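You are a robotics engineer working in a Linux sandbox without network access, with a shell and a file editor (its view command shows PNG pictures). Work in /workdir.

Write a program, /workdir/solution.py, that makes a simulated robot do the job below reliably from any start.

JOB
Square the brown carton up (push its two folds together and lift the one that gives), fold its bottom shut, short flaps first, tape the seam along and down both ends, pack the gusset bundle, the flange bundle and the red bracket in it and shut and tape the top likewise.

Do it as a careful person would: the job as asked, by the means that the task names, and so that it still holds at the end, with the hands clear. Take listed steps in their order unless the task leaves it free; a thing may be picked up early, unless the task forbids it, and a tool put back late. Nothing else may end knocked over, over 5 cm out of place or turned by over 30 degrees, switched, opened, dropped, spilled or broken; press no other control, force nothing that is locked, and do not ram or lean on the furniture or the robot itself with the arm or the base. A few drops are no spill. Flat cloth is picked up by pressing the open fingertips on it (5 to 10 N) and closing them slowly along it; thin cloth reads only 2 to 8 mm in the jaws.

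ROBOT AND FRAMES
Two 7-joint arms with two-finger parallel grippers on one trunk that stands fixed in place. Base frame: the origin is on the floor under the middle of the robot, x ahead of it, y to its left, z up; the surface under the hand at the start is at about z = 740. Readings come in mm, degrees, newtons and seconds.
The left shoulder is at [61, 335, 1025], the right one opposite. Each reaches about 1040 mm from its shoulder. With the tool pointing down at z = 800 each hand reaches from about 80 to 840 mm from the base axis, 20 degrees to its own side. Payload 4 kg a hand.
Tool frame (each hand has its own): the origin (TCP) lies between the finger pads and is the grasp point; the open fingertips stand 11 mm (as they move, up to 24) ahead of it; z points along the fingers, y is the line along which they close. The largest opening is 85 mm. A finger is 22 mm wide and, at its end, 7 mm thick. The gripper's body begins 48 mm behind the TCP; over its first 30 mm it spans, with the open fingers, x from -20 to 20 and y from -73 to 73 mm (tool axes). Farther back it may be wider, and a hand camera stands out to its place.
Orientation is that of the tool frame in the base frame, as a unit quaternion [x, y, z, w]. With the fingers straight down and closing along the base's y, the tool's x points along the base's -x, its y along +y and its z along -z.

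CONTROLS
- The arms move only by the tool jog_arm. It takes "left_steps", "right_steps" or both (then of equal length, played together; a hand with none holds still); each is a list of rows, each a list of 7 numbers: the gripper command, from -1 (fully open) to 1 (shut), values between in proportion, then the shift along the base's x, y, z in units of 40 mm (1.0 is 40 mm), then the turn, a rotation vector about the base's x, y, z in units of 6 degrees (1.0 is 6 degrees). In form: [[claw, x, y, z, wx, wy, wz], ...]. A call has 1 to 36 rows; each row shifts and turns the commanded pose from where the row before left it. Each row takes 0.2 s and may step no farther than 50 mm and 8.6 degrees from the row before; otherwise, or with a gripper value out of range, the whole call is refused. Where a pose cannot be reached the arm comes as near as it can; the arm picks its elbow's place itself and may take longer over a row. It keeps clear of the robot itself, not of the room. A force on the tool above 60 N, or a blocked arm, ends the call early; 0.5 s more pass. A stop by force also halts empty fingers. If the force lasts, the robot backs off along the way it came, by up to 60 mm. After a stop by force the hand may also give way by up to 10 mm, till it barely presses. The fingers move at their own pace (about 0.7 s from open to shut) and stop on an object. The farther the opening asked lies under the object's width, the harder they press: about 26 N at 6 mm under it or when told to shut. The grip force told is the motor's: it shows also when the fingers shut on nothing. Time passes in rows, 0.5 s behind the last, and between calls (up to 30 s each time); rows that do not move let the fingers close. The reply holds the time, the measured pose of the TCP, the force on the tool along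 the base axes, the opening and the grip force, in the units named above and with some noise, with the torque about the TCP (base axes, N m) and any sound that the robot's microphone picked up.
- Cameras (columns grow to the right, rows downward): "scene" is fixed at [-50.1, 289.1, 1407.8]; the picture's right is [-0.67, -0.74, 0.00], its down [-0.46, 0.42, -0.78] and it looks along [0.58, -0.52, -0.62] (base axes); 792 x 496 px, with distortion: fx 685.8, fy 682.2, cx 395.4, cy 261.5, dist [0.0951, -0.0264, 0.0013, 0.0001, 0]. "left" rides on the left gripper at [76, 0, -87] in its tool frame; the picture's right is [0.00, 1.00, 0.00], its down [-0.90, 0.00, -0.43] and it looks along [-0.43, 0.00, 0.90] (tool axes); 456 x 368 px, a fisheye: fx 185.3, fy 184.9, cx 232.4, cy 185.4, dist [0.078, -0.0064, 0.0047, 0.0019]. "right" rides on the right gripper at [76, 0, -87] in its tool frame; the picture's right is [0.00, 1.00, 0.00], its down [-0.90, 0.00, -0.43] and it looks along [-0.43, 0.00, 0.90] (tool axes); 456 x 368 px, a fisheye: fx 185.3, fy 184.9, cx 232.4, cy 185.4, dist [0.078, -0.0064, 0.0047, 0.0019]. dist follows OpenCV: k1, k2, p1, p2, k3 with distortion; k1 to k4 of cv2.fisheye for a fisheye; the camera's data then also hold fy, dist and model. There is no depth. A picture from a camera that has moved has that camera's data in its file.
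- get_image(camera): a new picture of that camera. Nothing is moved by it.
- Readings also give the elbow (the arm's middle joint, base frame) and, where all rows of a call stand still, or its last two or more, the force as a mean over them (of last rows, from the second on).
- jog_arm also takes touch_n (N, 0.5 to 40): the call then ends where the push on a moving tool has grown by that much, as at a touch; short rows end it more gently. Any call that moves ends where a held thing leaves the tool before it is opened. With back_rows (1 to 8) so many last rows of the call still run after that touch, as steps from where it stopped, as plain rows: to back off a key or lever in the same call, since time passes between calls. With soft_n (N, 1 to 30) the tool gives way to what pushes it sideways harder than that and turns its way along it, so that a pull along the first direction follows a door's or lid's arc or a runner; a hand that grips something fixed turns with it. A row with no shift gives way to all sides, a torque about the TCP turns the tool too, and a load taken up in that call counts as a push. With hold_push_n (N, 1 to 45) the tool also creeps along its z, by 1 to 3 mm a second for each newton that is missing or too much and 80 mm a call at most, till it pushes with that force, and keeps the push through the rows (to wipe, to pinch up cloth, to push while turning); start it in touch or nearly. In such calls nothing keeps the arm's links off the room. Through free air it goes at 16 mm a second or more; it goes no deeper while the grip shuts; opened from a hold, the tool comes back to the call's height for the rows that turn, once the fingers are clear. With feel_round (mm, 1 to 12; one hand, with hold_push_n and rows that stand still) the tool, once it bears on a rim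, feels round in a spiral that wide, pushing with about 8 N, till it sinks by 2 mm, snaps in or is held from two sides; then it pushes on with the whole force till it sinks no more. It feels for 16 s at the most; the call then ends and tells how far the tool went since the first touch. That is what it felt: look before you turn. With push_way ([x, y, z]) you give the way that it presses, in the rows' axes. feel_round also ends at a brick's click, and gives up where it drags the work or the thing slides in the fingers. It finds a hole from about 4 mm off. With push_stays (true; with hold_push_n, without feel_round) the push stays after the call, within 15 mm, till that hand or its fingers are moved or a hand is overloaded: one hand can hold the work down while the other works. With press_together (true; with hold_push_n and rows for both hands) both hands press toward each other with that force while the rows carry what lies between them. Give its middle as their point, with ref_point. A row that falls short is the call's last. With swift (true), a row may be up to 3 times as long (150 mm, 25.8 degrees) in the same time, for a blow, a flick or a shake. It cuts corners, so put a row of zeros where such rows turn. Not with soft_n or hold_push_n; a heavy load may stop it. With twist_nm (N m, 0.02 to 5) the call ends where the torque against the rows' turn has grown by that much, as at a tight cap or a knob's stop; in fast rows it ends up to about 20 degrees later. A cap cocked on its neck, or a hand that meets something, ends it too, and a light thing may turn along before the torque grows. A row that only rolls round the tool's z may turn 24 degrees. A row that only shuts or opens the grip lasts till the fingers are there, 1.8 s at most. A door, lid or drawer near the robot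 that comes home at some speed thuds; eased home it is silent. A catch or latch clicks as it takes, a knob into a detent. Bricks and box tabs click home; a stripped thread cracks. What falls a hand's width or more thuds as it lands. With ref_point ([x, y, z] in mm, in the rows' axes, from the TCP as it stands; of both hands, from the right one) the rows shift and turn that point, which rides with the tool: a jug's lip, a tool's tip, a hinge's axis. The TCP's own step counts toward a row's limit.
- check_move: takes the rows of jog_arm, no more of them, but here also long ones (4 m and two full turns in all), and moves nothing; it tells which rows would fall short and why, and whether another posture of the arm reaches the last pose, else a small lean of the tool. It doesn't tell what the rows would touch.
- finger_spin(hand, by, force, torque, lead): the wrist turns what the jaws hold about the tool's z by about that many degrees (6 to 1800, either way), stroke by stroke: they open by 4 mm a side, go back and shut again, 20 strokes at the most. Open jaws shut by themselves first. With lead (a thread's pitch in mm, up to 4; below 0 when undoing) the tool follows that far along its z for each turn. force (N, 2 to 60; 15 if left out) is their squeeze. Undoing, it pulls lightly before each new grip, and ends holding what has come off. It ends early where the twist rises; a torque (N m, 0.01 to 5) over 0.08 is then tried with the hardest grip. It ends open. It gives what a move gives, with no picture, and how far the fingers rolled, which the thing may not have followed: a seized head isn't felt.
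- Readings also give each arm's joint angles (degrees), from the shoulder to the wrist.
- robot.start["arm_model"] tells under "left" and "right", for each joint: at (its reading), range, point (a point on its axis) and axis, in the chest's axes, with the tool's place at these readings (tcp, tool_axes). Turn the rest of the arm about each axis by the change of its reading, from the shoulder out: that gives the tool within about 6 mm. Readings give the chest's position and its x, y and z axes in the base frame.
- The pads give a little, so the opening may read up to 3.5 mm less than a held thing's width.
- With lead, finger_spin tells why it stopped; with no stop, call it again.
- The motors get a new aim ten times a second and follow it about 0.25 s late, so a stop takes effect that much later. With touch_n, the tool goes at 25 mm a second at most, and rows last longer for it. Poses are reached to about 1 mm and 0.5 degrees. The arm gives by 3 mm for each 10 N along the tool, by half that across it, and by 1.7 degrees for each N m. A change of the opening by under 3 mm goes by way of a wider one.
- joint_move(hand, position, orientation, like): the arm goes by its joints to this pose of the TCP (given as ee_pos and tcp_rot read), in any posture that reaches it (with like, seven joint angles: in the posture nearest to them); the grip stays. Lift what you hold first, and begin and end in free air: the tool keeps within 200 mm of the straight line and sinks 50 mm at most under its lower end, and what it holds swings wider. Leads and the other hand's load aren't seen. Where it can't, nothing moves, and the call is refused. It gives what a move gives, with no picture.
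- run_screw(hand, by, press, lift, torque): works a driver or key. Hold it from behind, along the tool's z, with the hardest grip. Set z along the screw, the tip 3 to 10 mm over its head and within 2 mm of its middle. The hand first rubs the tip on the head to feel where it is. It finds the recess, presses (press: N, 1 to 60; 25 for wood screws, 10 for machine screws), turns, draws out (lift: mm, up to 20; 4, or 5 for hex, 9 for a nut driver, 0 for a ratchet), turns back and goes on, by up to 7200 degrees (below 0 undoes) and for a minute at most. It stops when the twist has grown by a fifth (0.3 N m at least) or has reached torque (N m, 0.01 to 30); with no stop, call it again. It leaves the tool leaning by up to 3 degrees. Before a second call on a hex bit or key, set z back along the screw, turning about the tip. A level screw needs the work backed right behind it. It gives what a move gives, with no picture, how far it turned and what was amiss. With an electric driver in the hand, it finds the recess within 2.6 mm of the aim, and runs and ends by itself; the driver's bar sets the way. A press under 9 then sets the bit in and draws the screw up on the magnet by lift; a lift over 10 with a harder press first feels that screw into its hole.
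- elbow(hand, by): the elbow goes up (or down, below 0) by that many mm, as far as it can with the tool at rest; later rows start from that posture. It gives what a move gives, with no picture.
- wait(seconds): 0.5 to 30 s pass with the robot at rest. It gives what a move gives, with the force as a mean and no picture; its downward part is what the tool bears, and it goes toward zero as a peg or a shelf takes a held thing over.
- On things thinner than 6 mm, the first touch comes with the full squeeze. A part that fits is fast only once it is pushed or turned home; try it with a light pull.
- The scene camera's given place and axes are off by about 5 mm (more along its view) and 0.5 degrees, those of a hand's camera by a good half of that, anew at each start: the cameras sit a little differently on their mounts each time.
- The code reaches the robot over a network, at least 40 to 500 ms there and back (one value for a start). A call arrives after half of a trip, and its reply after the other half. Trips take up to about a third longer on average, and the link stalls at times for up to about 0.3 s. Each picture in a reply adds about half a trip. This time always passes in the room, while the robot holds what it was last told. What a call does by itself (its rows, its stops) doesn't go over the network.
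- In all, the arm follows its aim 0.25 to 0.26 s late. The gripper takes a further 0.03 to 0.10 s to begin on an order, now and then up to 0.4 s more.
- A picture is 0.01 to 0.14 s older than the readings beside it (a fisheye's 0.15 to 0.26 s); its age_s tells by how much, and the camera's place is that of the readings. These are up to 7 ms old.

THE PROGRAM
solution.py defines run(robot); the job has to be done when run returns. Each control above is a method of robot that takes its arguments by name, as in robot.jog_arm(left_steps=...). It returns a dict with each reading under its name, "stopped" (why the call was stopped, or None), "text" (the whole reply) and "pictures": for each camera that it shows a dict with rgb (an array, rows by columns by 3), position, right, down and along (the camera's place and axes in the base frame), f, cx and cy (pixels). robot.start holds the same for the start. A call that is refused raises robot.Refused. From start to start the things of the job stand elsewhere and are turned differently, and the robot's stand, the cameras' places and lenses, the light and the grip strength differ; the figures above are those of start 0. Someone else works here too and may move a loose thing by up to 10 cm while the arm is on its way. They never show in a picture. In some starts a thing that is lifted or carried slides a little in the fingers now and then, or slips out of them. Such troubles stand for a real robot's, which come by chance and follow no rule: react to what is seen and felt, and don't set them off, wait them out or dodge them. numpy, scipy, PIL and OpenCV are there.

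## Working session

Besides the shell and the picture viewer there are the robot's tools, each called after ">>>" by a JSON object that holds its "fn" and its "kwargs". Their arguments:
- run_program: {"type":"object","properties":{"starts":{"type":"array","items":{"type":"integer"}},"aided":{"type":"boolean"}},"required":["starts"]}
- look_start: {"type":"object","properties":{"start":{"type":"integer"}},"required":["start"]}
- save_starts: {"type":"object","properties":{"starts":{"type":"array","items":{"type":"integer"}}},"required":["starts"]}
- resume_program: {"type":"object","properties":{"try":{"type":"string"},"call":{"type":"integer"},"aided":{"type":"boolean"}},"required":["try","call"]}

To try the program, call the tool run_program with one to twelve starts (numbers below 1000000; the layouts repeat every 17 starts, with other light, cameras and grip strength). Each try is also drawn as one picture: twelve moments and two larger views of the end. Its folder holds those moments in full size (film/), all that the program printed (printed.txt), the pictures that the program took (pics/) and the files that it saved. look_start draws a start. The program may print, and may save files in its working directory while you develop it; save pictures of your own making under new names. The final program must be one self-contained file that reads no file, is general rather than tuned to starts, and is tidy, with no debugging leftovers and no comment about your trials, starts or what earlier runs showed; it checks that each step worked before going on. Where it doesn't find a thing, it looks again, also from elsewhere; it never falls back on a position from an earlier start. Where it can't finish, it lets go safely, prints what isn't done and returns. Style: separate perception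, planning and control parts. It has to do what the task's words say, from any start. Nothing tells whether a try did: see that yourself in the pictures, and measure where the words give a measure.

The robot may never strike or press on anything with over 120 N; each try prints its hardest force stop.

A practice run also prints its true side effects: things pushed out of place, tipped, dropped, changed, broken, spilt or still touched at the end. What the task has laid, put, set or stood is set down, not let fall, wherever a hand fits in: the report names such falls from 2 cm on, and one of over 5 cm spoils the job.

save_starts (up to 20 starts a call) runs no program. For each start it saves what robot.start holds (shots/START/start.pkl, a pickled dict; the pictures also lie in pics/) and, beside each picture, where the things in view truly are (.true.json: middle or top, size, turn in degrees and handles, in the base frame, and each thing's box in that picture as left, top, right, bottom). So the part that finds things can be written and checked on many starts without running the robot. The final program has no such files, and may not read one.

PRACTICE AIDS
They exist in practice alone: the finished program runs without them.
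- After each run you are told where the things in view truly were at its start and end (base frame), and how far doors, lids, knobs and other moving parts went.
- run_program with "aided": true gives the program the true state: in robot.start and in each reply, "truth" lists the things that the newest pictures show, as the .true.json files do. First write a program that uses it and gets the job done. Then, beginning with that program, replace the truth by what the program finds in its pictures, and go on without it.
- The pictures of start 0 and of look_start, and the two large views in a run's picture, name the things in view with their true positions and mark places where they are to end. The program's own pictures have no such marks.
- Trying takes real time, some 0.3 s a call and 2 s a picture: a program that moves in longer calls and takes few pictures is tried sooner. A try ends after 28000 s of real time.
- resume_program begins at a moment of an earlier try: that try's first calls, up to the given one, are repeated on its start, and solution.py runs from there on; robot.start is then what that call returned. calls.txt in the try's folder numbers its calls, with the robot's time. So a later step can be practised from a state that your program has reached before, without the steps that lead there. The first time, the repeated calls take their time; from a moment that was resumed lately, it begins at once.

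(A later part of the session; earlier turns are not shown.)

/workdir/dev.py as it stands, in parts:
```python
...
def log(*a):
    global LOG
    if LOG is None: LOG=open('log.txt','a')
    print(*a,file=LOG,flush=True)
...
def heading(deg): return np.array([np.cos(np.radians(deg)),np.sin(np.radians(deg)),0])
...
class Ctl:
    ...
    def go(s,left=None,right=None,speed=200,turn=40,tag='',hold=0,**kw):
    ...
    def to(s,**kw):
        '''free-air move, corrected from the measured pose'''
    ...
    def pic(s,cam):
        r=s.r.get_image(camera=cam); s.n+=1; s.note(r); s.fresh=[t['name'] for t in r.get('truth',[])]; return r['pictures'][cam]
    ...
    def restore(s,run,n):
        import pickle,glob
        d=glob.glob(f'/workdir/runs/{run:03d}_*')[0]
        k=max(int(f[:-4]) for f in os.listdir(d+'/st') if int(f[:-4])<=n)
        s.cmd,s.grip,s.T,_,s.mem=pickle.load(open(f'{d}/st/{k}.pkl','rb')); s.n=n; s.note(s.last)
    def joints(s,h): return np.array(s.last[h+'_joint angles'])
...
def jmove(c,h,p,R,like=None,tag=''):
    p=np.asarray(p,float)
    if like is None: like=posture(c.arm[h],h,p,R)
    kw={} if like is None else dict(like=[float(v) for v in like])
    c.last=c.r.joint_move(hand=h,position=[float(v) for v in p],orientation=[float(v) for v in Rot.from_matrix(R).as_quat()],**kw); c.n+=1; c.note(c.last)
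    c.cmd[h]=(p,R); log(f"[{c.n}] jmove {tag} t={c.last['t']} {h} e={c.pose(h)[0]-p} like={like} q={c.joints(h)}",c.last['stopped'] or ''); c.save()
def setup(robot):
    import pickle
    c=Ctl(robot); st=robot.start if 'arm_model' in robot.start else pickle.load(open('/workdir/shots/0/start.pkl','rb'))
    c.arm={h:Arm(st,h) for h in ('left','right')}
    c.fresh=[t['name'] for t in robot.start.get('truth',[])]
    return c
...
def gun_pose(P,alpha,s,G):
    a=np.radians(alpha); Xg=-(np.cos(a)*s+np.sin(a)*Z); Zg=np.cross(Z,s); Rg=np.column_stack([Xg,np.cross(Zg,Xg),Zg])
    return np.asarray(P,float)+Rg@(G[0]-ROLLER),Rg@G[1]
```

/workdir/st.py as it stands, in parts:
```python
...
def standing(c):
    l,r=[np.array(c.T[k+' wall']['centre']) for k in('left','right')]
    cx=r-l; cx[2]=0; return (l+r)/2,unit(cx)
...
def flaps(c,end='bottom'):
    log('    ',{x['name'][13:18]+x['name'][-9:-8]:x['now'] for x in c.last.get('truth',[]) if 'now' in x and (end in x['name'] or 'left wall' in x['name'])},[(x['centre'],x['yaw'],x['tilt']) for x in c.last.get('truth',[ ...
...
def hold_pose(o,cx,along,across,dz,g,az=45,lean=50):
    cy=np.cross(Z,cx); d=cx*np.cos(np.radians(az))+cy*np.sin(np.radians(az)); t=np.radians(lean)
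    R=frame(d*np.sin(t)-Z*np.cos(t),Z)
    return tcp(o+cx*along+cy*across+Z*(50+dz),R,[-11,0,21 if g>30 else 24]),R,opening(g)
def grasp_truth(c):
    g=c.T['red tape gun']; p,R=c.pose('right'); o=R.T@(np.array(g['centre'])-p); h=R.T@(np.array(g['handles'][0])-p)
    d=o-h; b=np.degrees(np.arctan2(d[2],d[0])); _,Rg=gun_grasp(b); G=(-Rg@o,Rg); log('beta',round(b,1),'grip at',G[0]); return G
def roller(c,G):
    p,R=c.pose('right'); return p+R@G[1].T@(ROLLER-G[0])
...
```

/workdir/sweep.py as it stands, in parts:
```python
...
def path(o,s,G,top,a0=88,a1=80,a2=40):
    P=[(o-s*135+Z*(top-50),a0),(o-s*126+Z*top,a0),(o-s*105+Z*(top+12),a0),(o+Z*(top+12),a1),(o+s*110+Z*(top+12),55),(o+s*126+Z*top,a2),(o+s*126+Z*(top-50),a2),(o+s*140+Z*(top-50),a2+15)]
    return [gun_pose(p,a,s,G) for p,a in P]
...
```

```bash
cd /workdir; ls; cat dev.py; cat st.py
```

```text
__pycache__
cam.py
crop.py
dev.py
kin.py
lay.py
lg.sh
lgs.sh
mont.py
pics
runs
shots
solution.py
st.py
start0
sweep.py
v
import numpy as np, json, os, sys
from scipy.spatial.transform import Rotation as Rot
np.set_printoptions(precision=1,suppress=True,linewidth=200)
X,Y,Z=np.eye(3)
LOG=None
def log(*a):
    global LOG
    if LOG is None: LOG=open('log.txt','a')
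    print(*a,file=LOG,flush=True)
def unit(v):
    v=np.asarray(v,float); return v/np.linalg.norm(v)
def frame(z,x):
    z=unit(z); x=np.asarray(x,float); x=unit(x-z*(x@z)); return np.column_stack([x,np.cross(z,x),z])
def rot(axis,deg): return Rot.from_rotvec(unit(axis)*np.radians(deg)).as_matrix()
def heading(deg): return np.array([np.cos(np.radians(deg)),np.sin(np.radians(deg)),0])
def opening(mm): return float(np.clip(1-2*mm/85,-1,1))
class Ctl:
    def __init__(s,robot):
        s.r=robot; s.last=robot.start; s.n=0; s.mem={}; s.strict=True
        s.grip={h:(1.0 if s.last[h+'_gripper_force']>5 else opening(s.last[h+'_opening'])) for h in ('left','right')}
        s.cmd={h:s.pose(h) for h in ('left','right')}; s.T={}; s.note(s.last)
    def note(s,r):
        if 'heard' in r.get('text',''): log('      SOUND',[l for l in r['text'].split('\n') if 'heard' in l],{k:v for k,v in r.items() if 'heard' in k or 'sound' in k})
        for t in r.get('truth',[]): s.T[t['name'].replace('brown carton ','')]=t
    def pose(s,h):
        return np.array(s.last[h+'_ee_pos']),Rot.from_quat(s.last[h+'_tcp_rot']).as_matrix()
    def force(s,h): return np.array(s.last[h+'_force'])
    def rows(s,paths,speed,turn):
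        hs=list(paths); out={h:[] for h in hs}; cur={h:(*s.cmd[h],s.grip[h]) for h in hs}
        for k in range(len(paths[hs[0]])):
            seg={}; n=1
            for h in hs:
                w=paths[h][k]; p0,R0,g0=cur[h]
                p=p0 if w[0] is None else np.asarray(w[0],float); R=R0 if len(w)<2 or w[1] is None else w[1]; g=w[2] if len(w)>2 else g0
                d=p-p0; rv=np.degrees(Rot.from_matrix(R@R0.T).as_rotvec()); seg[h]=(d,rv,g); cur[h]=(p,R,g)
                n=int(max(n,np.ceil(np.linalg.norm(d)/(speed*.2)-1e-6),np.ceil(np.linalg.norm(rv)/(turn*.2)-1e-6)))
            for h in hs:
                d,rv,g=seg[h]; out[h]+=[[float(v) for v in (g,*(d/n/40),*(rv/n/6))]]*n
        return out,cur
    def go(s,left=None,right=None,speed=200,turn=40,tag='',hold=0,**kw):
        paths={h:(p if isinstance(p,list) else [p]) for h,p in (('left',left),('right',right)) if p is not None}
        out,cur=s.rows(paths,speed,turn)
        for h in out: out[h]+= [[cur[h][2],0,0,0,0,0,0]]*hold
        n=len(next(iter(out.values())))
        for i in range(0,n,36):
            s.last=s.r.jog_arm(**{h+'_steps':out[h][i:i+36] for h in out},**kw); s.n+=1; s.note(s.last)
            if s.last['stopped']: break
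        for h in out:
            s.grip[h]=cur[h][2]; s.cmd[h]=cur[h][:2]
        msg=f"[{s.n}] {tag} t={s.last['t']}"
        for h in out:
            p,R=s.pose(h); e=p-cur[h][0]; er=np.degrees(Rot.from_matrix(R@cur[h][1].T).magnitude())
            msg+=f" | {h[0]} p={p} e={e} er={er:.1f} F={s.force(h)} M={s.last[h+'_torque']} op={s.last[h+'_opening']} gf={s.last[h+'_gripper_force']}"
            if s.last['stopped'] or 'hold_push_n' in kw or 'soft_n' in kw or np.linalg.norm(e)>35 or er>8: s.cmd[h]=(p,R); msg+=' RESYNC'
        head=' / '.join(l for l in s.last['text'].split('\n') if l and not l.startswith(('t: ','left_','right_','chest','truth','left joints','right joints','heard')))[:300]; extra=[]
        log(msg, s.last['stopped'] or '', head, *extra); s.save()
        if s.strict and ('short' in head or (s.last['stopped'] and 'touch_n' not in kw and 'left the tool' not in str(s.last['stopped']))): raise RuntimeError('stopped')
        return s.last
    def to(s,**kw):
        '''free-air move, corrected from the measured pose'''
        for k in range(3):
            s.go(**dict(kw,hold=3)); bad=False
            for h in ('left','right'):
                if h in kw:
                    w=kw[h][-1] if isinstance(kw[h],list) else kw[h]; kw[h]=w; p,R=s.pose(h)
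                    if np.linalg.norm(p-w[0])>3.5: s.cmd[h]=(p,R); bad=True
            if not bad: return
    def elbow(s,h,by):
        s.last=s.r.elbow(hand=h,by=by); s.n+=1; s.note(s.last); log(f"[{s.n}] elbow",h,s.last[h+'_elbow'],s.joints(h),s.pose(h)[0]-s.cmd[h][0]); s.save()
    def wait(s,t=0.5):
        s.last=s.r.wait(seconds=t); s.n+=1; s.note(s.last)
        log(f"[{s.n}] wait F l={s.force('left')} r={s.force('right')} M l={s.last['left_torque']} r={s.last['right_torque']} p l={s.pose('left')[0]} r={s.pose('right')[0]}")
    def pic(s,cam):
        r=s.r.get_image(camera=cam); s.n+=1; s.note(r); s.fresh=[t['name'] for t in r.get('truth',[])]; return r['pictures'][cam]
    def save(s):
        import pickle
        os.makedirs('st',exist_ok=True); pickle.dump((s.cmd,s.grip,s.T,s.n,s.mem),open(f'st/{s.n}.pkl','wb'))
    def restore(s,run,n):
        import pickle,glob
        d=glob.glob(f'/workdir/runs/{run:03d}_*')[0]
        k=max(int(f[:-4]) for f in os.listdir(d+'/st') if int(f[:-4])<=n)
        s.cmd,s.grip,s.T,_,s.mem=pickle.load(open(f'{d}/st/{k}.pkl','rb')); s.n=n; s.note(s.last)
    def joints(s,h): return np.array(s.last[h+'_joint angles'])
    def angles(s):
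        log('   ',{k:t['now'] for k,t in s.T.items() if 'now' in t and t['name'] in s.fresh}, {k:v for k,v in s.T.get('brown carton',{}).items() if k in('centre','yaw','tilt')})
def cam_pose(cam,at,up):
    al=unit(np.array(at,float)-cam); dn=-np.array(up,float); dn=unit(dn-al*(dn@al)); rt=np.cross(dn,al)
    C=np.column_stack([rt,dn,al]); Ct=np.column_stack([[0,1,0],unit([-.903,0,-.43]),unit([-.43,0,.903])])
    R=C@Ct.T; return np.array(cam)-R@np.array([76,0,-87.]),R

from kin import Arm
def posture(arm,h,p,R,seed=None):
    """natural joint posture: elbow up and slightly out"""
    side=1 if h=='left' else -1
    w=p-R[:,2]*309.5; sh=arm.pt[1]; az=np.degrees(np.arctan2(w[1]-sh[1],w[0]-sh[0]))
    best=None
    for j7 in (-120,0,120):
      for j5 in (-100,0,100):
        q0=[-side*az,30,0,80,j5,70,j7]
        q,e=arm.ik(p,R,q0)
        if e>2e-3: continue
        _,_,P,_=arm.fk(q)
        m=np.minimum(q-arm.rng[:,0],arm.rng[:,1]-q)
        cost=np.sum(np.maximum(0,35-m)**2)/100+(1450-P[3,2])/50+abs(q[4])/60+(5 if q[5]<0 else 0)
        if best is None or cost<best[0]: best=(cost,q)
    return None if best is None else best[1]
def jmove(c,h,p,R,like=None,tag=''):
    p=np.asarray(p,float)
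    if like is None: like=posture(c.arm[h],h,p,R)
    kw={} if like is None else dict(like=[float(v) for v in like])
    c.last=c.r.joint_move(hand=h,position=[float(v) for v in p],orientation=[float(v) for v in Rot.from_matrix(R).as_quat()],**kw); c.n+=1; c.note(c.last)
    c.cmd[h]=(p,R); log(f"[{c.n}] jmove {tag} t={c.last['t']} {h} e={c.pose(h)[0]-p} like={like} q={c.joints(h)}",c.last['stopped'] or ''); c.save()
def setup(robot):
    import pickle
    c=Ctl(robot); st=robot.start if 'arm_model' in robot.start else pickle.load(open('/workdir/shots/0/start.pkl','rb'))
    c.arm={h:Arm(st,h) for h in ('left','right')}
    c.fresh=[t['name'] for t in robot.start.get('truth',[])]
    return c
def state(c):
    t={x['name'].replace('brown carton ',''):x for x in c.last.get('truth',[])}
    log('    ',{k:x['now'] for k,x in t.items() if 'now' in x},{k:v for k,v in t.get('brown carton',{}).items() if k in('centre','yaw','tilt')})

def tcp(pt,R,local): return np.asarray(pt,float)-R@np.array(local,float)
ROLLER=np.array([141.5,-50.5,0])
def gun_grasp(beta=45,x=-55,z=4):
    b=np.radians(beta); R=frame([np.sin(b),0,-np.cos(b)],[np.cos(b),0,np.sin(b)]); return np.array([x,-17.5,z]),R
def gun_pose(P,alpha,s,G):
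    a=np.radians(alpha); Xg=-(np.cos(a)*s+np.sin(a)*Z); Zg=np.cross(Z,s); Rg=np.column_stack([Xg,np.cross(Zg,Xg),Zg])
    return np.asarray(P,float)+Rg@(G[0]-ROLLER),Rg@G[1]
from dev import *
def square(c):
    b=c.T['inside']; cx=heading(b['yaw']); cy=np.cross(Z,cx); o=np.array(b['top'],float)+42*cy; o[2]=740
    W=lambda x,y,z:o+cx*x+cy*y+Z*z
    g=opening(30); RL=frame(-Z,-cx); RR=frame(-Z,cx); Lc=[-11,0,23]; Rc=[-11,0,14]
    jmove(c,'left',tcp(W(-125,0,150),RL,Lc),RL)
    jmove(c,'right',tcp(W(275,0,150),RR,Rc),RR)
    c.go(left=(tcp(W(-120,0,25),RL,Lc),RL,g),right=(tcp(W(270,0,35),RR,Rc),RR,g),hold=3)
    c.go(left=(tcp(W(-118,0,1.5),RL,Lc),),right=(tcp(W(268,0,10.5),RR,Rc),),speed=50,hold=2)
    def L(pre,lean): R=rot(cy,-lean)@RL; return (tcp(W(-110+pre,0,1.5+22*np.sin(np.radians(lean))),R,Lc),R)
    def Rr(a,pre,lean,dz=0):
        t=np.radians(a); R=rot(cy,-lean)@RR; p=W(110+150*np.cos(t),0,5+150*np.sin(t)+dz); d=unit(p-W(-110,0,5))
        return (tcp(p-d*pre,R,Rc),R)
    c.go(left=L(18,0),right=Rr(2,13,0),speed=25,hold=2,tag='press'); state(c)
    c.go(left=[L(18,0),L(12,0),L(8,0)],right=[Rr(6,13,0),Rr(10,9,0),Rr(20,5,0)],speed=40,hold=2,tag='lift'); state(c)
    for a,ll,rl in [(30,5,5),(45,10,15),(60,15,25),(75,20,30),(90,30,35),(100,35,40),(115,40,45),(130,50,50)]:
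        c.go(left=L(3,ll),right=Rr(a,0,rl),speed=60,hold=2,tag=f'a={a}'); state(c)
    p,R=c.cmd['right']
    c.go(right=(p+(Z+cx*.3)*48,),speed=30,hold=2); state(c)
    c.go(right=(p+Z*100,),left=(c.cmd['left'][0]+Z*100-cx*30,)); c.pic('scene'); state(c)
def side_hand(h,o,cx,roll,tilt,half):
    """hand pressing an end wall; roll 0: camera down, 90: camera toward the robot, -90: away; tilt>0: back of the hand away from the camera side"""
    s=1 if h=='right' else -1
    up=rot(-cx,roll)@Z; t=np.radians(tilt)
    R=frame(-s*cx*np.cos(t)-up*np.sin(t),-up)
    e=11*np.sign(tilt)
    return tcp(o+s*cx*half+up*e,R,[-e,0,21]),R
def both(o,cx,roll,tilt,half,g=55): return {h:(*side_hand(h,np.array(o,float),cx,roll,tilt,half),opening(g)) for h in('left','right')}
def parts(c,*keys):
    for k,v in c.T.items():
        if any(q in k for q in keys) and 'pivot' in v: log(k,v['centre'],v['pivot'],v['axis'],v['now'])
def standing(c):
    l,r=[np.array(c.T[k+' wall']['centre']) for k in('left','right')]
    cx=r-l; cx[2]=0; return (l+r)/2,unit(cx)
def lean_hand(h,cx,lean):
    s=1 if h=='right' else -1; t=np.radians(lean)
    return frame(-s*cx*np.sin(t)-Z*np.cos(t),s*cx)
def short_pose(h,o,cx,a,r=55,lean=25,out=0):
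    s=1 if h=='right' else -1; t=np.radians(a); R=lean_hand(h,cx,lean)
    n=s*cx*np.cos(t)+Z*np.sin(t)
    p=o+s*cx*112+Z*44+r*(-s*cx*np.sin(t)+Z*np.cos(t))+n*(2+out)
    return tcp(p,R,[-11 if n@R[:,0]>0 else 11,0,24]),R,1
def long_pose(h,o,cx,a,r=58,lean=45,out=0,along=0):
    cy=np.cross(Z,cx); s=1 if h=='right' else -1; t=np.radians(a); R=lean_hand(h,cx,lean)
    n=s*cy*np.cos(t)+Z*np.sin(t)
    p=o+s*cy*77+Z*48+r*(-s*cy*np.sin(t)+Z*np.cos(t))+n*(2+out)+s*cx*along
    return tcp(p,R,[11,-7*np.sign(s*cy@R[:,1]),24]),R,1
H=('left','right')
def flaps(c,end='bottom'):
    log('    ',{x['name'][13:18]+x['name'][-9:-8]:x['now'] for x in c.last.get('truth',[]) if 'now' in x and (end in x['name'] or 'left wall' in x['name'])},[(x['centre'],x['yaw'],x['tilt']) for x in c.last.get('truth',[]) if x['name']=='brown carton'])
def gun_at(o,Rg,G): return o+Rg@G[0],Rg@G[1]
def take_gun(c,x=-116,beta=80,light=21,pitch=50):
    g=c.T['red tape gun']; o=np.array(g['centre'],float); Rg=rot(Z,g['yaw'])
    p,R=gun_at(o,Rg,gun_grasp(10,x,2))
    jmove(c,'right',p+Z*200,R)
    c.go(right=(p+Z*60,R,opening(50)),hold=2); c.pic('right')
    c.go(right=(p,R),speed=60,hold=2)
    c.go(right=(p,R,opening(light)),hold=4,tag='grip'); c.pic('right')
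    tip=np.array([152,-50,-29.]); T=o+Rg@tip
    n=pitch//10
    for k in range(1,n+1):
        a=k*10; Ra=Rg@rot(Y,a)
        c.go(right=gun_at(T-Ra@tip,Ra,gun_grasp(10+(beta-10)*k/n,x,2)),speed=80,turn=25,hold=2,tag='pivot'); log(c.T['red tape gun']['tilt'],c.T['red tape gun']['centre'])
    p,R=c.cmd['right']
    c.go(right=(p,R,1),hold=4,tag='tight'); c.pic('right'); log(c.T['red tape gun'],c.joints('right'))
def hold_pose(o,cx,along,across,dz,g,az=45,lean=50):
    cy=np.cross(Z,cx); d=cx*np.cos(np.radians(az))+cy*np.sin(np.radians(az)); t=np.radians(lean)
    R=frame(d*np.sin(t)-Z*np.cos(t),Z)
    return tcp(o+cx*along+cy*across+Z*(50+dz),R,[-11,0,21 if g>30 else 24]),R,opening(g)
def grasp_truth(c):
    g=c.T['red tape gun']; p,R=c.pose('right'); o=R.T@(np.array(g['centre'])-p); h=R.T@(np.array(g['handles'][0])-p)
    d=o-h; b=np.degrees(np.arctan2(d[2],d[0])); _,Rg=gun_grasp(b); G=(-Rg@o,Rg); log('beta',round(b,1),'grip at',G[0]); return G
def roller(c,G):
    p,R=c.pose('right'); return p+R@G[1].T@(ROLLER-G[0])
def end_hands(o,cx,half,z,lean=8,g=55):
    out={}
    for h,s in (('left',-1),('right',1)):
        R=lean_hand(h,cx,lean); out[h]=(tcp(o+s*cx*half+Z*z,R,[-11,0,21]),R,opening(g))
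    return out
def stack(L): return {h:[w[h] for w in L] for h in L[0]}
def turn_carton(c,o,th0,o1,th1):
    cx=heading(th0)
    c.to(**end_hands(o,cx,135,130)); c.to(**end_hands(o,cx,128,15))
    c.go(**end_hands(o,cx,111,15),speed=30,hold=3,tag='squeeze')
    n=6
    c.go(**stack([end_hands(o+(o1-o)*k/n,heading(th0+(th1-th0)*k/n),111,16) for k in range(1,n+1)]),speed=60,turn=20,hold=3,tag='turn'); log(c.joints('left'),c.joints('right'))
    cx=heading(th1)
    c.go(**end_hands(o1,cx,128,15),speed=40,hold=2); c.to(**end_hands(o1,cx,128,15)); c.to(**end_hands(o1,cx,125,130))
def take_gun(c,x=-48,b0=20,b1=50,med=20):
    g=c.T['red tape gun']; o=np.array(g['centre'],float); Rg=rot(Z,g['yaw'])
    p,R=gun_at(o,Rg,gun_grasp(b0,x,4))
    c.to(right=(p+Z*220,R,opening(45))); c.to(right=(p-R[:,2]*60,R)); c.go(right=(p,R),speed=60,hold=2); log(c.joints('right'))
    c.go(right=(p,R,opening(med)),hold=4,tag='grip'); grasp_truth(c)
    tip=np.array([152,-50,-29.]); T=o+Rg@tip
    for k in (10,20,30,38):
        Ra=Rg@rot(Y,k); c.go(right=(gun_at(T-Ra@tip,Ra,gun_grasp(b0,x,4))[0],R),speed=60,hold=2,tag='droop'); grasp_truth(c)
    c.go(right=(None,None,1),hold=4,tag='tight'); c.pic('right'); G=grasp_truth(c); log(c.joints('right'))
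    return G
```

```bash
cd /workdir; cat solution.py; cat sweep.py; cat kin.py; cat cam.py; cat lg.sh lgs.sh mont.py crop.py; ls runs
```

```text
import sys; sys.path.insert(0,'/workdir')
from st import *
def run(robot):
    c=setup(robot); c.restore(21,88)
    o,cx=standing(c); log(o,cx)
    turn_carton(c,o,-91,np.array([412,-215,864.]),-148)
    c.go(left=(np.array([430,50,1080.]),),right=(np.array([400,-400,1060.]),),hold=2); c.pic('scene'); flaps(c); log(standing(c),c.joints('left'),c.joints('right'))
    R=frame(-Z,X); jmove(c,'right',np.array([420,-520,1020.]),R); c.pic('right')
    G=take_gun(c)
from st import *
def feas(p,R,h='right',sw=np.radians(np.arange(-10,91,10))):
    side=1 if h=='left' else -1
    sh=np.array([60,335*side,1025.]); w=p-R[:,2]*309.5; v=w-sh; D=np.linalg.norm(v); u=v/D
    if not 150<D<734: return D,np.full(len(sw),999.)
    a=(421**2-314**2+D*D)/(2*D); r=np.sqrt(max(421**2-a*a,0)); up=unit(Z-u*u[2]); out=side*np.cross(up,u)
    e=sh+u*a+r*(np.cos(sw)[:,None]*up+np.sin(sw)[:,None]*out)
    return D,np.degrees(np.arccos((w-e)@R[:,2]/314))
def path(o,s,G,top,a0=88,a1=80,a2=40):
    P=[(o-s*135+Z*(top-50),a0),(o-s*126+Z*top,a0),(o-s*105+Z*(top+12),a0),(o+Z*(top+12),a1),(o+s*110+Z*(top+12),55),(o+s*126+Z*top,a2),(o+s*126+Z*(top-50),a2),(o+s*140+Z*(top-50),a2+15)]
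    return [gun_pose(p,a,s,G) for p,a in P]
if __name__=='__main__':
  for beta in (25,35,45,50):
    G=gun_grasp(beta,-50,3); res=[]
    for th in range(-170,-120,5):
      for x in range(380,500,20):
        for y in range(-300,-90,20):
            F=[feas(*q) for top in (914,844) for q in path(np.array([x,y,0.]),heading(th),G,top)]
            D=np.array([f[0] for f in F]); J=np.array([f[1] for f in F])
            Jb=J.min(1).max(); k=J[1].argmin()
            res.append((min((D.min()-245)/3,(730-D.max())/2,117-Jb),th,x,y,D.min().round(),D.max().round(),Jb.round(),k*10-10,J[1,1].round()))
    res.sort(reverse=True); print(beta)
    for r in res[:5]: print('  ',np.array(r))
import numpy as np
from scipy.spatial.transform import Rotation as Rot
def rodr(a,t):
    K=np.array([[0,-a[2],a[1]],[a[2],0,-a[0]],[-a[1],a[0],0]]); return np.eye(3)+np.sin(t)*K+(1-np.cos(t))*K@K
class Arm:
    def __init__(s,start,h):
        m=start['arm_model'][h]; C=np.array(start['chest axes']).T; o=np.array(start['chest position'])
        s.at=np.array(m['at']); s.rng=np.array(m['range']); s.pt=np.array(m['point'])@C.T+o
        ax=np.array(m['axis'])@C.T; s.ax=ax/np.linalg.norm(ax,axis=1,keepdims=True)
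        s.tcp=C@np.array(m['tcp'])+o; s.R=C@np.array(m['tool_axes']).T
    def fk(s,q):
        R=np.eye(3); t=np.zeros(3); P=[];A=[]
        for i in range(7):
            P.append(R@s.pt[i]+t); A.append(R@s.ax[i])
            Ri=rodr(s.ax[i],np.radians(q[i]-s.at[i])); t=R@(s.pt[i]-Ri@s.pt[i])+t; R=R@Ri
        return R@s.tcp+t,R@s.R,np.array(P),np.array(A)
    def ik(s,p,R,q,it=60,null=None):
        q=np.array(q,float)
        for _ in range(it):
            pp,RR,P,A=s.fk(q)
            e=np.r_[(p-pp)/300,Rot.from_matrix(R@RR.T).as_rotvec()]
            if np.linalg.norm(e)<1e-4: break
            J=np.vstack([np.cross(A,pp-P).T/300,A.T])
            dq=J.T@np.linalg.solve(J@J.T+1e-3*np.eye(6),e)
            dq*=min(1,0.3/np.abs(dq).max())
            q=np.clip(q+np.degrees(dq),s.rng[:,0],s.rng[:,1])
        return q,np.linalg.norm(e)
import numpy as np, json, cv2
from PIL import Image
def load(path):
    d=json.load(open(path.replace('.png','.json')))
    d={k:(np.array(v,float) if isinstance(v,list) else v) for k,v in d.items()}
    d['rgb']=np.array(Image.open(path).convert('RGB')); return d
def project(pic,P):
    P=np.asarray(P,float); q=P-pic['position']
    x,y,z=q@pic['right'],q@pic['down'],q@pic['along']
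    k=pic['dist']
    if pic['model']=='fisheye':
        r=np.hypot(x,y)+1e-9; th=np.arctan2(r,z); t2=th*th
        td=th*(1+t2*(k[0]+t2*(k[1]+t2*(k[2]+t2*k[3]))))
        a,b=x/r*td,y/r*td
    else:
        z=np.maximum(z,1); a,b=x/z,y/z; r2=a*a+b*b
        s=1+r2*(k[0]+r2*(k[1]+r2*k[4]))
        a,b=a*s+2*k[2]*a*b+k[3]*(r2+2*a*a), b*s+k[2]*(r2+2*b*b)+2*k[3]*a*b
    return np.stack([pic['f']*a+pic['cx'],pic['fy']*b+pic['cy']],-1)
def ray(pic,uv):
    uv=np.asarray(uv,float); a=(uv[...,0]-pic['cx'])/pic['f']; b=(uv[...,1]-pic['cy'])/pic['fy']; k=pic['dist']
    if pic['model']=='fisheye':
        td=np.hypot(a,b)+1e-9; th=td.copy()
        for _ in range(12):
            t2=th*th; th=td/(1+t2*(k[0]+t2*(k[1]+t2*(k[2]+t2*k[3]))))
        x,y,z=a/td*np.sin(th),b/td*np.sin(th),np.cos(th)
    else:
        x,y=a.copy(),b.copy()
        for _ in range(12):
            r2=x*x+y*y; s=1+r2*(k[0]+r2*(k[1]+r2*k[4]))
            x,y=(a-2*k[2]*x*y-k[3]*(r2+2*x*x))/s,(b-k[2]*(r2+2*y*y)-2*k[3]*x*y)/s
        z=np.ones_like(x)
    d=x[...,None]*pic['right']+y[...,None]*pic['down']+z[...,None]*pic['along']
    return d/np.linalg.norm(d,axis=-1,keepdims=True)
def ortho(pic,o,ex,ey,xr,yr,res=1.0):
    xs=np.arange(xr[0],xr[1],res); ys=np.arange(yr[0],yr[1],res)
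    P=np.asarray(o,float)+xs[None,:,None]*np.asarray(ex,float)+ys[:,None,None]*np.asarray(ey,float)
    uv=project(pic,P).astype(np.float32)
    return cv2.remap(pic['rgb'],uv[...,0],uv[...,1],cv2.INTER_CUBIC)
def grid(img,xr,yr,res,step=20):
    img=img.copy(); ov=img.copy()
    for x in range(int(np.ceil(xr[0]/step))*step,int(xr[1]),step):
        c=int(round((x-xr[0])/res)); cv2.line(ov,(c,0),(c,img.shape[0]),(0,255,255),1)
    for y in range(int(np.ceil(yr[0]/step))*step,int(yr[1]),step):
        c=int(round((y-yr[0])/res)); cv2.line(ov,(0,c),(img.shape[1],c),(0,255,255),1)
    img=cv2.addWeighted(img,.75,ov,.25,0)
    for x in range(int(np.ceil(xr[0]/step))*step,int(xr[1]),step):
        cv2.putText(img,str(x),(int((x-xr[0])/res)+1,10),0,.35,(255,255,0),1)
    for y in range(int(np.ceil(yr[0]/step))*step,int(yr[1]),step):
        cv2.putText(img,str(y),(1,int((y-yr[0])/res)-1),0,.35,(255,255,0),1)
    return img
#!/bin/bash
d=$(ls -d /workdir/runs/* | tail -1)
cat $d/log.txt | sed -E "s/'[a-z]+ (top|bottom) flap': -?0\.[0-9],? ?//g; s/ wall'/'/g; s/ flap'/'/g; s/'//g; s/stopped in row ([0-9]+) \((left|right) hand\): the force on the tool changed.*/TOUCH row \1/; s/ +/ /g; s/\[ /[/g" | cut -c1-${1:-260}
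grep -A12 Traceback $d/printed.txt | tail -8
#!/bin/bash
d=$(ls -d /workdir/runs/* | tail -1)
cat $d/log.txt | sed -E "s/'[a-z]+ (top|bottom) flap': -?0\.[0-9],? ?//g; s/ wall'/'/g; s/ flap'/'/g; s/'//g; s/stopped in row ([0-9]+) \((left|right) hand\): the force on the tool changed.*/TOUCH row \1/; s/ +/ /g; s/\[ /[/g" | sed -E "s/ M=\[[^]]*\] op=[0-9.]* gf=[0-9.]*//g; s/ er=0\.[0-9]//g" | cut -c1-${1:-260}
grep -A12 Traceback $d/printed.txt | tail -8
import sys
from PIL import Image, ImageDraw
import os
def mont(files,out,cols=3,scale=1.0):
    ims=[Image.open(f).convert('RGB') for f in files]
    ims=[im.resize((int(im.width*scale),int(im.height*scale)),Image.LANCZOS) for im in ims]
    w=max(i.width for i in ims); h=max(i.height for i in ims)
    rows=(len(ims)+cols-1)//cols
    W=Image.new('RGB',(w*min(cols,len(ims)),h*rows))
    for i,(im,f) in enumerate(zip(ims,files)):
        ImageDraw.Draw(im).text((3,3),os.path.basename(f),fill=(255,255,0))
        W.paste(im,((i%cols)*w,(i//cols)*h))
    W.save(out)
if __name__=='__main__':
    mont(sys.argv[3:],'/workdir/v/m.png',int(sys.argv[1]),float(sys.argv[2]))
import sys,glob
from PIL import Image
d=sorted(glob.glob('/workdir/runs/*'))[-1]
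cam=sys.argv[1]; box=tuple(map(int,sys.argv[2:6])); sc=float(sys.argv[6]); cols=int(sys.argv[7]) if len(sys.argv)>7 else 3
fs=sorted(glob.glob(f'{d}/pics/*_{cam}.png'))
if len(sys.argv)>8: fs=eval('fs['+sys.argv[8]+']')
ims=[Image.open(f).crop(box) for f in fs]; ims=[i.resize((int(i.width*sc),int(i.height*sc)),Image.LANCZOS) for i in ims]
w,h=ims[0].size; W=Image.new('RGB',(w*min(cols,len(ims)),h*((len(ims)+cols-1)//cols)))
for k,i in enumerate(ims): W.paste(i,(k%cols*w,k//cols*h))
W.save('/workdir/v/m.png'); print([f.split('/')[-1] for f in fs])
002_start10
003_start14
004_start14
005_start9
006_start9
007_start9
008_start2
009_start2
010_start2
011_start2
012_start2
013_start2
014_start2
015_start10
016_start10
017_start10
018_start10
019_start10
020_start10
021_start10
022_start10
023_start10
024_start10
025_start10
026_start10
027_start10
028_start10
029_start10
030_start10
031_start10
032_start10
033_start14
034_start14
035_start10
```

View /workdir/start0/pics/000_scene.png

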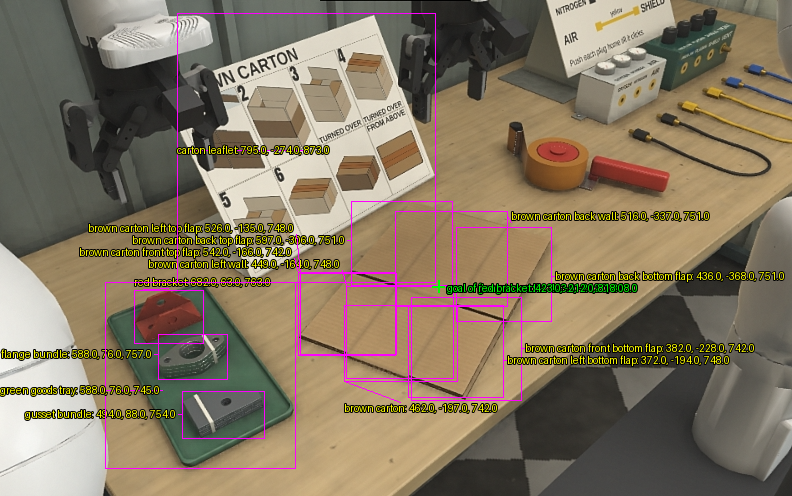

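```bash
cd /workdir; ls runs/035_start10 runs/035_start10/pics runs/035_start10/film; ./lgs.sh 200 | tail -30; cat shots/10/pics/*scene.true.json | head -c 5000
```

```text
runs/035_start10:
calls.txt
film
film.png
log.txt
pics
printed.txt
solution.py
st

runs/035_start10/film:
00_0s.png
01_28s.png
02_45s.png
03_58s.png
04_74s.png
05_87s.png
06_118s.png
07_130s.png
08_170s.png
09_200s.png
10_231s.png
11_256s.png

runs/035_start10/pics:
111_scene.json
111_scene.png
121_scene.json
121_scene.png
123_right.json
123_right.png
134_right.json
134_right.png
[456.5 -142.5 864. ] [-0. -1. 0.]
[89] t=211.8 | l p=[459.7 7.4 1012.7] e=[0.6 1.1 -0.6] F=[-0.1 0.3 0.4] | r p=[455.7 -292.2 1013.5] e=[1.8 -0.9 0.2] F=[0. -0.7 0.3] 
[90] t=213.6 | l p=[458.5 -1. 897. ] e=[-0.5 -0.3 -1.3] F=[0.6 0.5 -0.1] | r p=[454.6 -286.9 899.3] e=[0.6 -2.6 1. ] F=[0.3 0.2 0.2] 
[91] squeeze t=215.6 | l p=[458.6 -16.4 899. ] e=[-0.1 1.3 0.7] F=[-0.3 3.2 1.6] | r p=[454.5 -270.6 898.4] e=[0.2 -3.3 0.1] F=[-0.8 -4. 0. ] 
[92] turn t=220.4 | l p=[520.6 -146.3 898.8] e=[2.8 2.6 -0.5] F=[3.9 2.9 0. ] | r p=[305.4 -281.1 898.8] e=[-0.8 0. -0.5] F=[-4.1 -3.4 0.3] 
[30.7 66. -51.5 35.5 38.1 90.5 -90.2] [12.3 1.2 5.6 138.6 -6.3 33.7 -149.3]
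[93] t=222.0 | l p=[532.4 -139.7 897.9] e=[0.1 0.1 -0.4] F=[0.7 0.3 -0.4] | r p=[292.5 -290.3 898.5] e=[0.8 -0.1 0.2] F=[-0.1 1. 0.6] 
[94] t=223.4 | l p=[532.4 -139.8 898.1] e=[0.1 0. -0.2] F=[0.1 0.4 0.2] | r p=[292.4 -290.3 898.5] e=[0.7 -0.1 0.2] F=[0.1 -0.3 0.1] 
[95] t=227.8 | l p=[529.6 -138.7 1013.3] e=[-0.1 2.7 0. ] F=[0.1 -0.4 0.2] | r p=[296.4 -288.9 1013.2] e=[2.1 -0.3 -0.1] F=[0.1 -0.1 -0.5] 
[96] t=230.4 | l p=[430.7 49. 1079.7] e=[0.7 -1. -0.3] F=[0.3 -0.6 0.4] | r p=[401. -400.3 1059.7] e=[1. -0.3 -0.3] F=[-0.1 -0.6 0.5] 
 {back t: 53.3, rightt: 95.8, frontt: 53.3, left t: 95.7, left l: 90.6} [([372.0, -150.0, 864.0], -148.0, 90)]
(array([412.5, -215. , 864. ]), array([-0.9, -0.5, 0. ])) [-3.2 49.1 -90.6 69. 43.2 102.4 -104.9] [2.1 1.5 20.1 103.2 -7.2 70.5 -127.6]
[98] jmove t=239.2 right e=[-0.2 0.3 0.3] like=[-31.7 15.3 -4.9 93.6 1.4 71.2 26.6] q=[-30.3 15.2 -3. 93.6 0.8 71.3 27.3] 
[100] t=241.3 | r p=[407. -513.7 993.1] e=[-0.2 1.1 0.1] F=[-0.5 -0.1 0.5] 
[101] t=243.5 | r p=[388.3 -518.4 831.3] e=[1.1 1.1 1.9] F=[-0.2 1.3 0.5] 
[102] t=245.5 | r p=[407.6 -515.4 774. ] e=[0.4 -0.6 1. ] F=[0. 0.9 0.6] 
[-58.7 38.2 -24.3 129.7 -29.9 2.8 83.7]
[103] grip t=247.9 | r p=[407.5 -515.2 773.9] e=[0.3 -0.4 0.9] F=[0.1 1. -0.6] 
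beta 20.1 grip at [-47.8 -17.8 4.9]
[104] droop t=249.5 | r p=[415.5 -512.6 807.2] e=[-0.2 0.3 -0. ] F=[-0.1 -0.9 -3.3] 
beta 31.1 grip at [-51.2 -16.9 3.4]
[105] droop t=251.1 | r p=[429.1 -509.9 839.7] e=[-0.8 -0.3 0.3] F=[0.6 -1.3 -2.8] 
beta 40.5 grip at [-54. -17.1 4. ]
[106] droop t=252.7 | r p=[448. -505.7 868.8] e=[-1.4 -0.6 0.2] F=[0.4 0.1 -3.5] 
beta 47.4 grip at [-55.5 -17.2 2.6]
[107] droop t=254.3 | r p=[466.5 -500.6 889.4] e=[-1.8 0.1 0.3] F=[0.4 0.4 -4.5] 
beta 48.1 grip at [-55.5 -17.1 2.6]
[108] tight t=256.1 | r p=[466.7 -500.1 889.5] e=[-1.6 0.6 0.4] F=[-0.3 -0.7 -4.1] 
beta 47.9 grip at [-56.3 -17.5 2.5]
[-39.8 21.8 -9. 117.2 -22.8 28.7 64. ]
{"time_s": 0.0, "things": [{"name": "brown carton", "centre": [458.0, -94.0, 742.0], "size": [220.0, 96.0, 4.0], "yaw": -76.0, "tilt": 0, "foot_top_z": [740.0, 743.0], "box": [323, 325, 436, 406]}, {"name": "gusset bundle", "centre": [661.0, 126.0, 754.0], "size": [80.0, 50.0, 18.0], "yaw": 86.0, "tilt": 0, "foot_top_z": [745.0, 763.0], "box": [140, 321, 214, 363]}, {"name": "brown carton inside", "top": [417.0, -104.0, 818.0], "size": [208.0, 138.0], "yaw": -76.0}, {"name": "flange bundle", "centre": [567.0, 133.0, 757.0], "size": [86.0, 48.0, 24.0], "yaw": 86.0, "tilt": 0, "foot_top_z": [745.0, 769.0], "box": [185, 361, 246, 413]}, {"name": "red bracket", "centre": [472.0, 140.0, 763.0], "size": [80.0, 48.0, 36.0], "yaw": 86.0, "tilt": 0, "foot_top_z": [745.0, 781.0], "box": [228, 401, 298, 450]}, {"name": "brown carton back wall", "centre": [494.0, -240.0, 751.0], "moves": "turns", "axis": [-0.97, -0.24, 0.0], "pivot": [520.0, -347.0, 749.0], "now": 178.0, "shut_open": [90.0, 0.0], "box": [375, 222, 490, 327]}, {"name": "brown carton back bottom flap", "centre": [410.0, -260.0, 751.0], "handles": [[389.0, -302.0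, 751.0]], "moves": "turns", "axis": [0.24, -0.97, 0.0], "pivot": [447.0, -251.0, 751.0], "now": 0.0, "shut_open": [90.0, 0.0], "box": [435, 240, 532, 344]}, {"name": "green goods tray", "centre": [567.0, 133.0, 745.0], "size": [140.0, 300.0, 11.0], "yaw": 86.0, "tilt": 0, "foot_top_z": [740.0, 751.0], "box": [112, 306, 329, 465]}, {"name": "brown carton back top flap", "centre": [577.0, -219.0, 751.0], "handles": [[606.0, -212.0, 751.0]], "moves": "turns", "axis": [-0.24, 0.97, 0.0], "pivot": [540.0, -228.0, 751.0], "now": 0.0, "shut_open": [90.0, 0.0], "box": [333, 209, 435, 303]}, {"name": "brown carton front bottom flap", "centre": [374.0, -115.0, 742.0], "handles": [[337.0, -87.0, 742.0]], "moves": "turns", "axis": [-0.24, 0.97, 0.0], "pivot": [411.0, -106.0, 742.0], "now": 0.0, "shut_open": [90.0, 0.0], "box": [387, 317, 499, 428]}, {"name": "carton leaflet", "centre": [754.0, -243.0, 873.0], "size": [420.0, 193.0, 265.0], "yaw": -85.0, "tilt": 0, "foot_top_z": [740.0, 1005.0], "box": [175, 13, 433, 297]}, {"name": "brown carton left wall", "centre": [449.0, -60.0, 748.0], "moves": "turns", "axis": [-0.97, -0.24, 0.0], "pivot": [467.0, -133.0, 749.0], "now": 2.0, "shut_open": [90.0, 0.0], "box": [325, 305, 431, 404]}, {"name": "brown carton front top flap", "centre": [542.0, -74.0, 742.0], "handles": [[571.0, -67.0, 742.0]], "moves": "turns", "axis": [0.24, -0.97, 0.0], "pivot": [505.0, -83.0, 742.0], "now": 0.0, "shut_open": [90.0, 0.0], "box": [278, 288, 376, 377]}, {"name": "brown carton left bottom flap", "centre": [369.0, -80.0, 748.0], "handles": [[346.0, -110.0, 749.0]], "moves": "turns", "axis": [0.24, -0.97, 0.03], "pivot": [407.0, -71.0, 748.0], "now": 0.0, "shut_open": [90.0, 0.0], "box": [385, 326, 479, 424]}, {"name": "red tape gun", "centre": [450.0,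 -487.0, 769.0], "size": [307.0, 125.0, 58.0], "yaw": 13.0, "tilt": 0, "foot_top_z": [740.0, 798.0], "handles": [[363.0, -525.0, 769.0]], "box": [472, 148, 639, 232]}, {"name": "brown carton left top flap", "centre": [530.0, -40.0, 748.0], "handles": [[558.0, -33.0, 748.0]], "moves": "turns", "axis": [-0.24, 0.97, -0.03], "pivot": [492.0, -50.0, 748.0], "now": 0.0, "shut_open": [90.0, 0.0], "box": [280, 289, 376, 376]}]}
```

```bash
cd /workdir; cat runs/032_start10/solution.py; cat runs/031_start10/solution.py | head -40; cat runs/035_start10/calls.txt | tail -5
cat > solution.py <<'E'
import sys; sys.path.insert(0,'/workdir')
from st import *
def run(robot):
    c=setup(robot); c.restore(35,109); G=grasp_truth(c)
    o,s=standing(c); s=heading(-148); log(o,s,roller(c,G))
    P=lambda a,z:o+s*a+Z*z
    p,R=c.cmd['right']
    c.go(right=(p+Z*120,R),hold=2); log(c.joints('right'))
    p1,R1=gun_pose(P(-20,150)+np.cross(Z,s)*140,70,s,G)
    c.go(right=(p1,R1),hold=2,turn=30); log(c.joints('right'),roller(c,G)); grasp_truth(c)
    c.go(right=gun_pose(P(-150,140),80,s,G),hold=2,turn=30); log(c.joints('right'),roller(c,G))
    c.go(right=gun_pose(P(-145,10),89,s,G),hold=2,turn=30); log(c.joints('right'),roller(c,G))
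    c.pic('scene'); G=grasp_truth(c)
    p,R,g=hold_pose(o,s,70,0,90,85)
    jmove(c,'left',p,R)
    c.to(left=hold_pose(o,s,70,0,70,85))
    c.go(left=hold_pose(o,s,70,0,-18,85),speed=50,hold=3,tag='hold'); c.pic('scene'); flaps(c); c.pic('left'); c.pic('right'); log(c.joints('left'))
E
```

```text
import sys; sys.path.insert(0,'/workdir')
from st import *
def run(robot):
    c=setup(robot); c.restore(29,135); c.pic('right')
    o,cx=np.array([456.5,-143.5,864.]),heading(-91.5); cy=np.cross(Z,cx)
    G=gun_grasp(107.8); G=(np.array([-132,-19.3,.4]),G[1])
    for k in range(4): c.wait(1.5); flaps(c)
    p,R,g=hold_pose(o,cx,70,0,30,85)
    for q in (p,p-cy*40,p-cy*110,p-cy*130-cx*90): c.go(left=(q,R,g),speed=100,hold=3); log(c.force('right'))
    for k in range(2): c.wait(1.5)
    def gun(a,z,al=90,**kw):
        c.go(right=gun_pose(o+cx*a+Z*z,al,cx,G),**dict(dict(speed=30,turn=15,hold=3,tag=f'{a} {z} {al}'),**kw)); log('   roller',roller(c,G)-o)
    for a in (-38,-30,-20,-10,10): gun(a,56); c.wait(1)
    c.pic('scene')
import sys; sys.path.insert(0,'/workdir')
from st import *
def run(robot):
    c=setup(robot); c.restore(29,134); c.pic('right')
    o,cx=np.array([456.5,-143.5,864.]),heading(-91.5); cy=np.cross(Z,cx)
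    G=gun_grasp(107.8); G=(np.array([-132,-19.3,.4]),G[1])
    for k in range(3): c.wait(3)
    def gun(a,z,al=90,**kw):
        c.go(right=gun_pose(o+cx*a+Z*z,al,cx,G),**dict(dict(speed=30,turn=15,hold=3,tag=f'{a} {z} {al}'),**kw)); log('   roller',roller(c,G)-o)
    gun(-35,56); c.wait(2); gun(-35,59); c.wait(3); gun(-35,61); c.wait(3); gun(-35,63); c.wait(3); c.pic('scene'); gun(-25,63); c.wait(2); c.pic('scene')
105 251.1 s jog_arm
106 252.7 s jog_arm
107 254.3 s jog_arm
108 256.1 s jog_arm
109 256.2 s get_image
```

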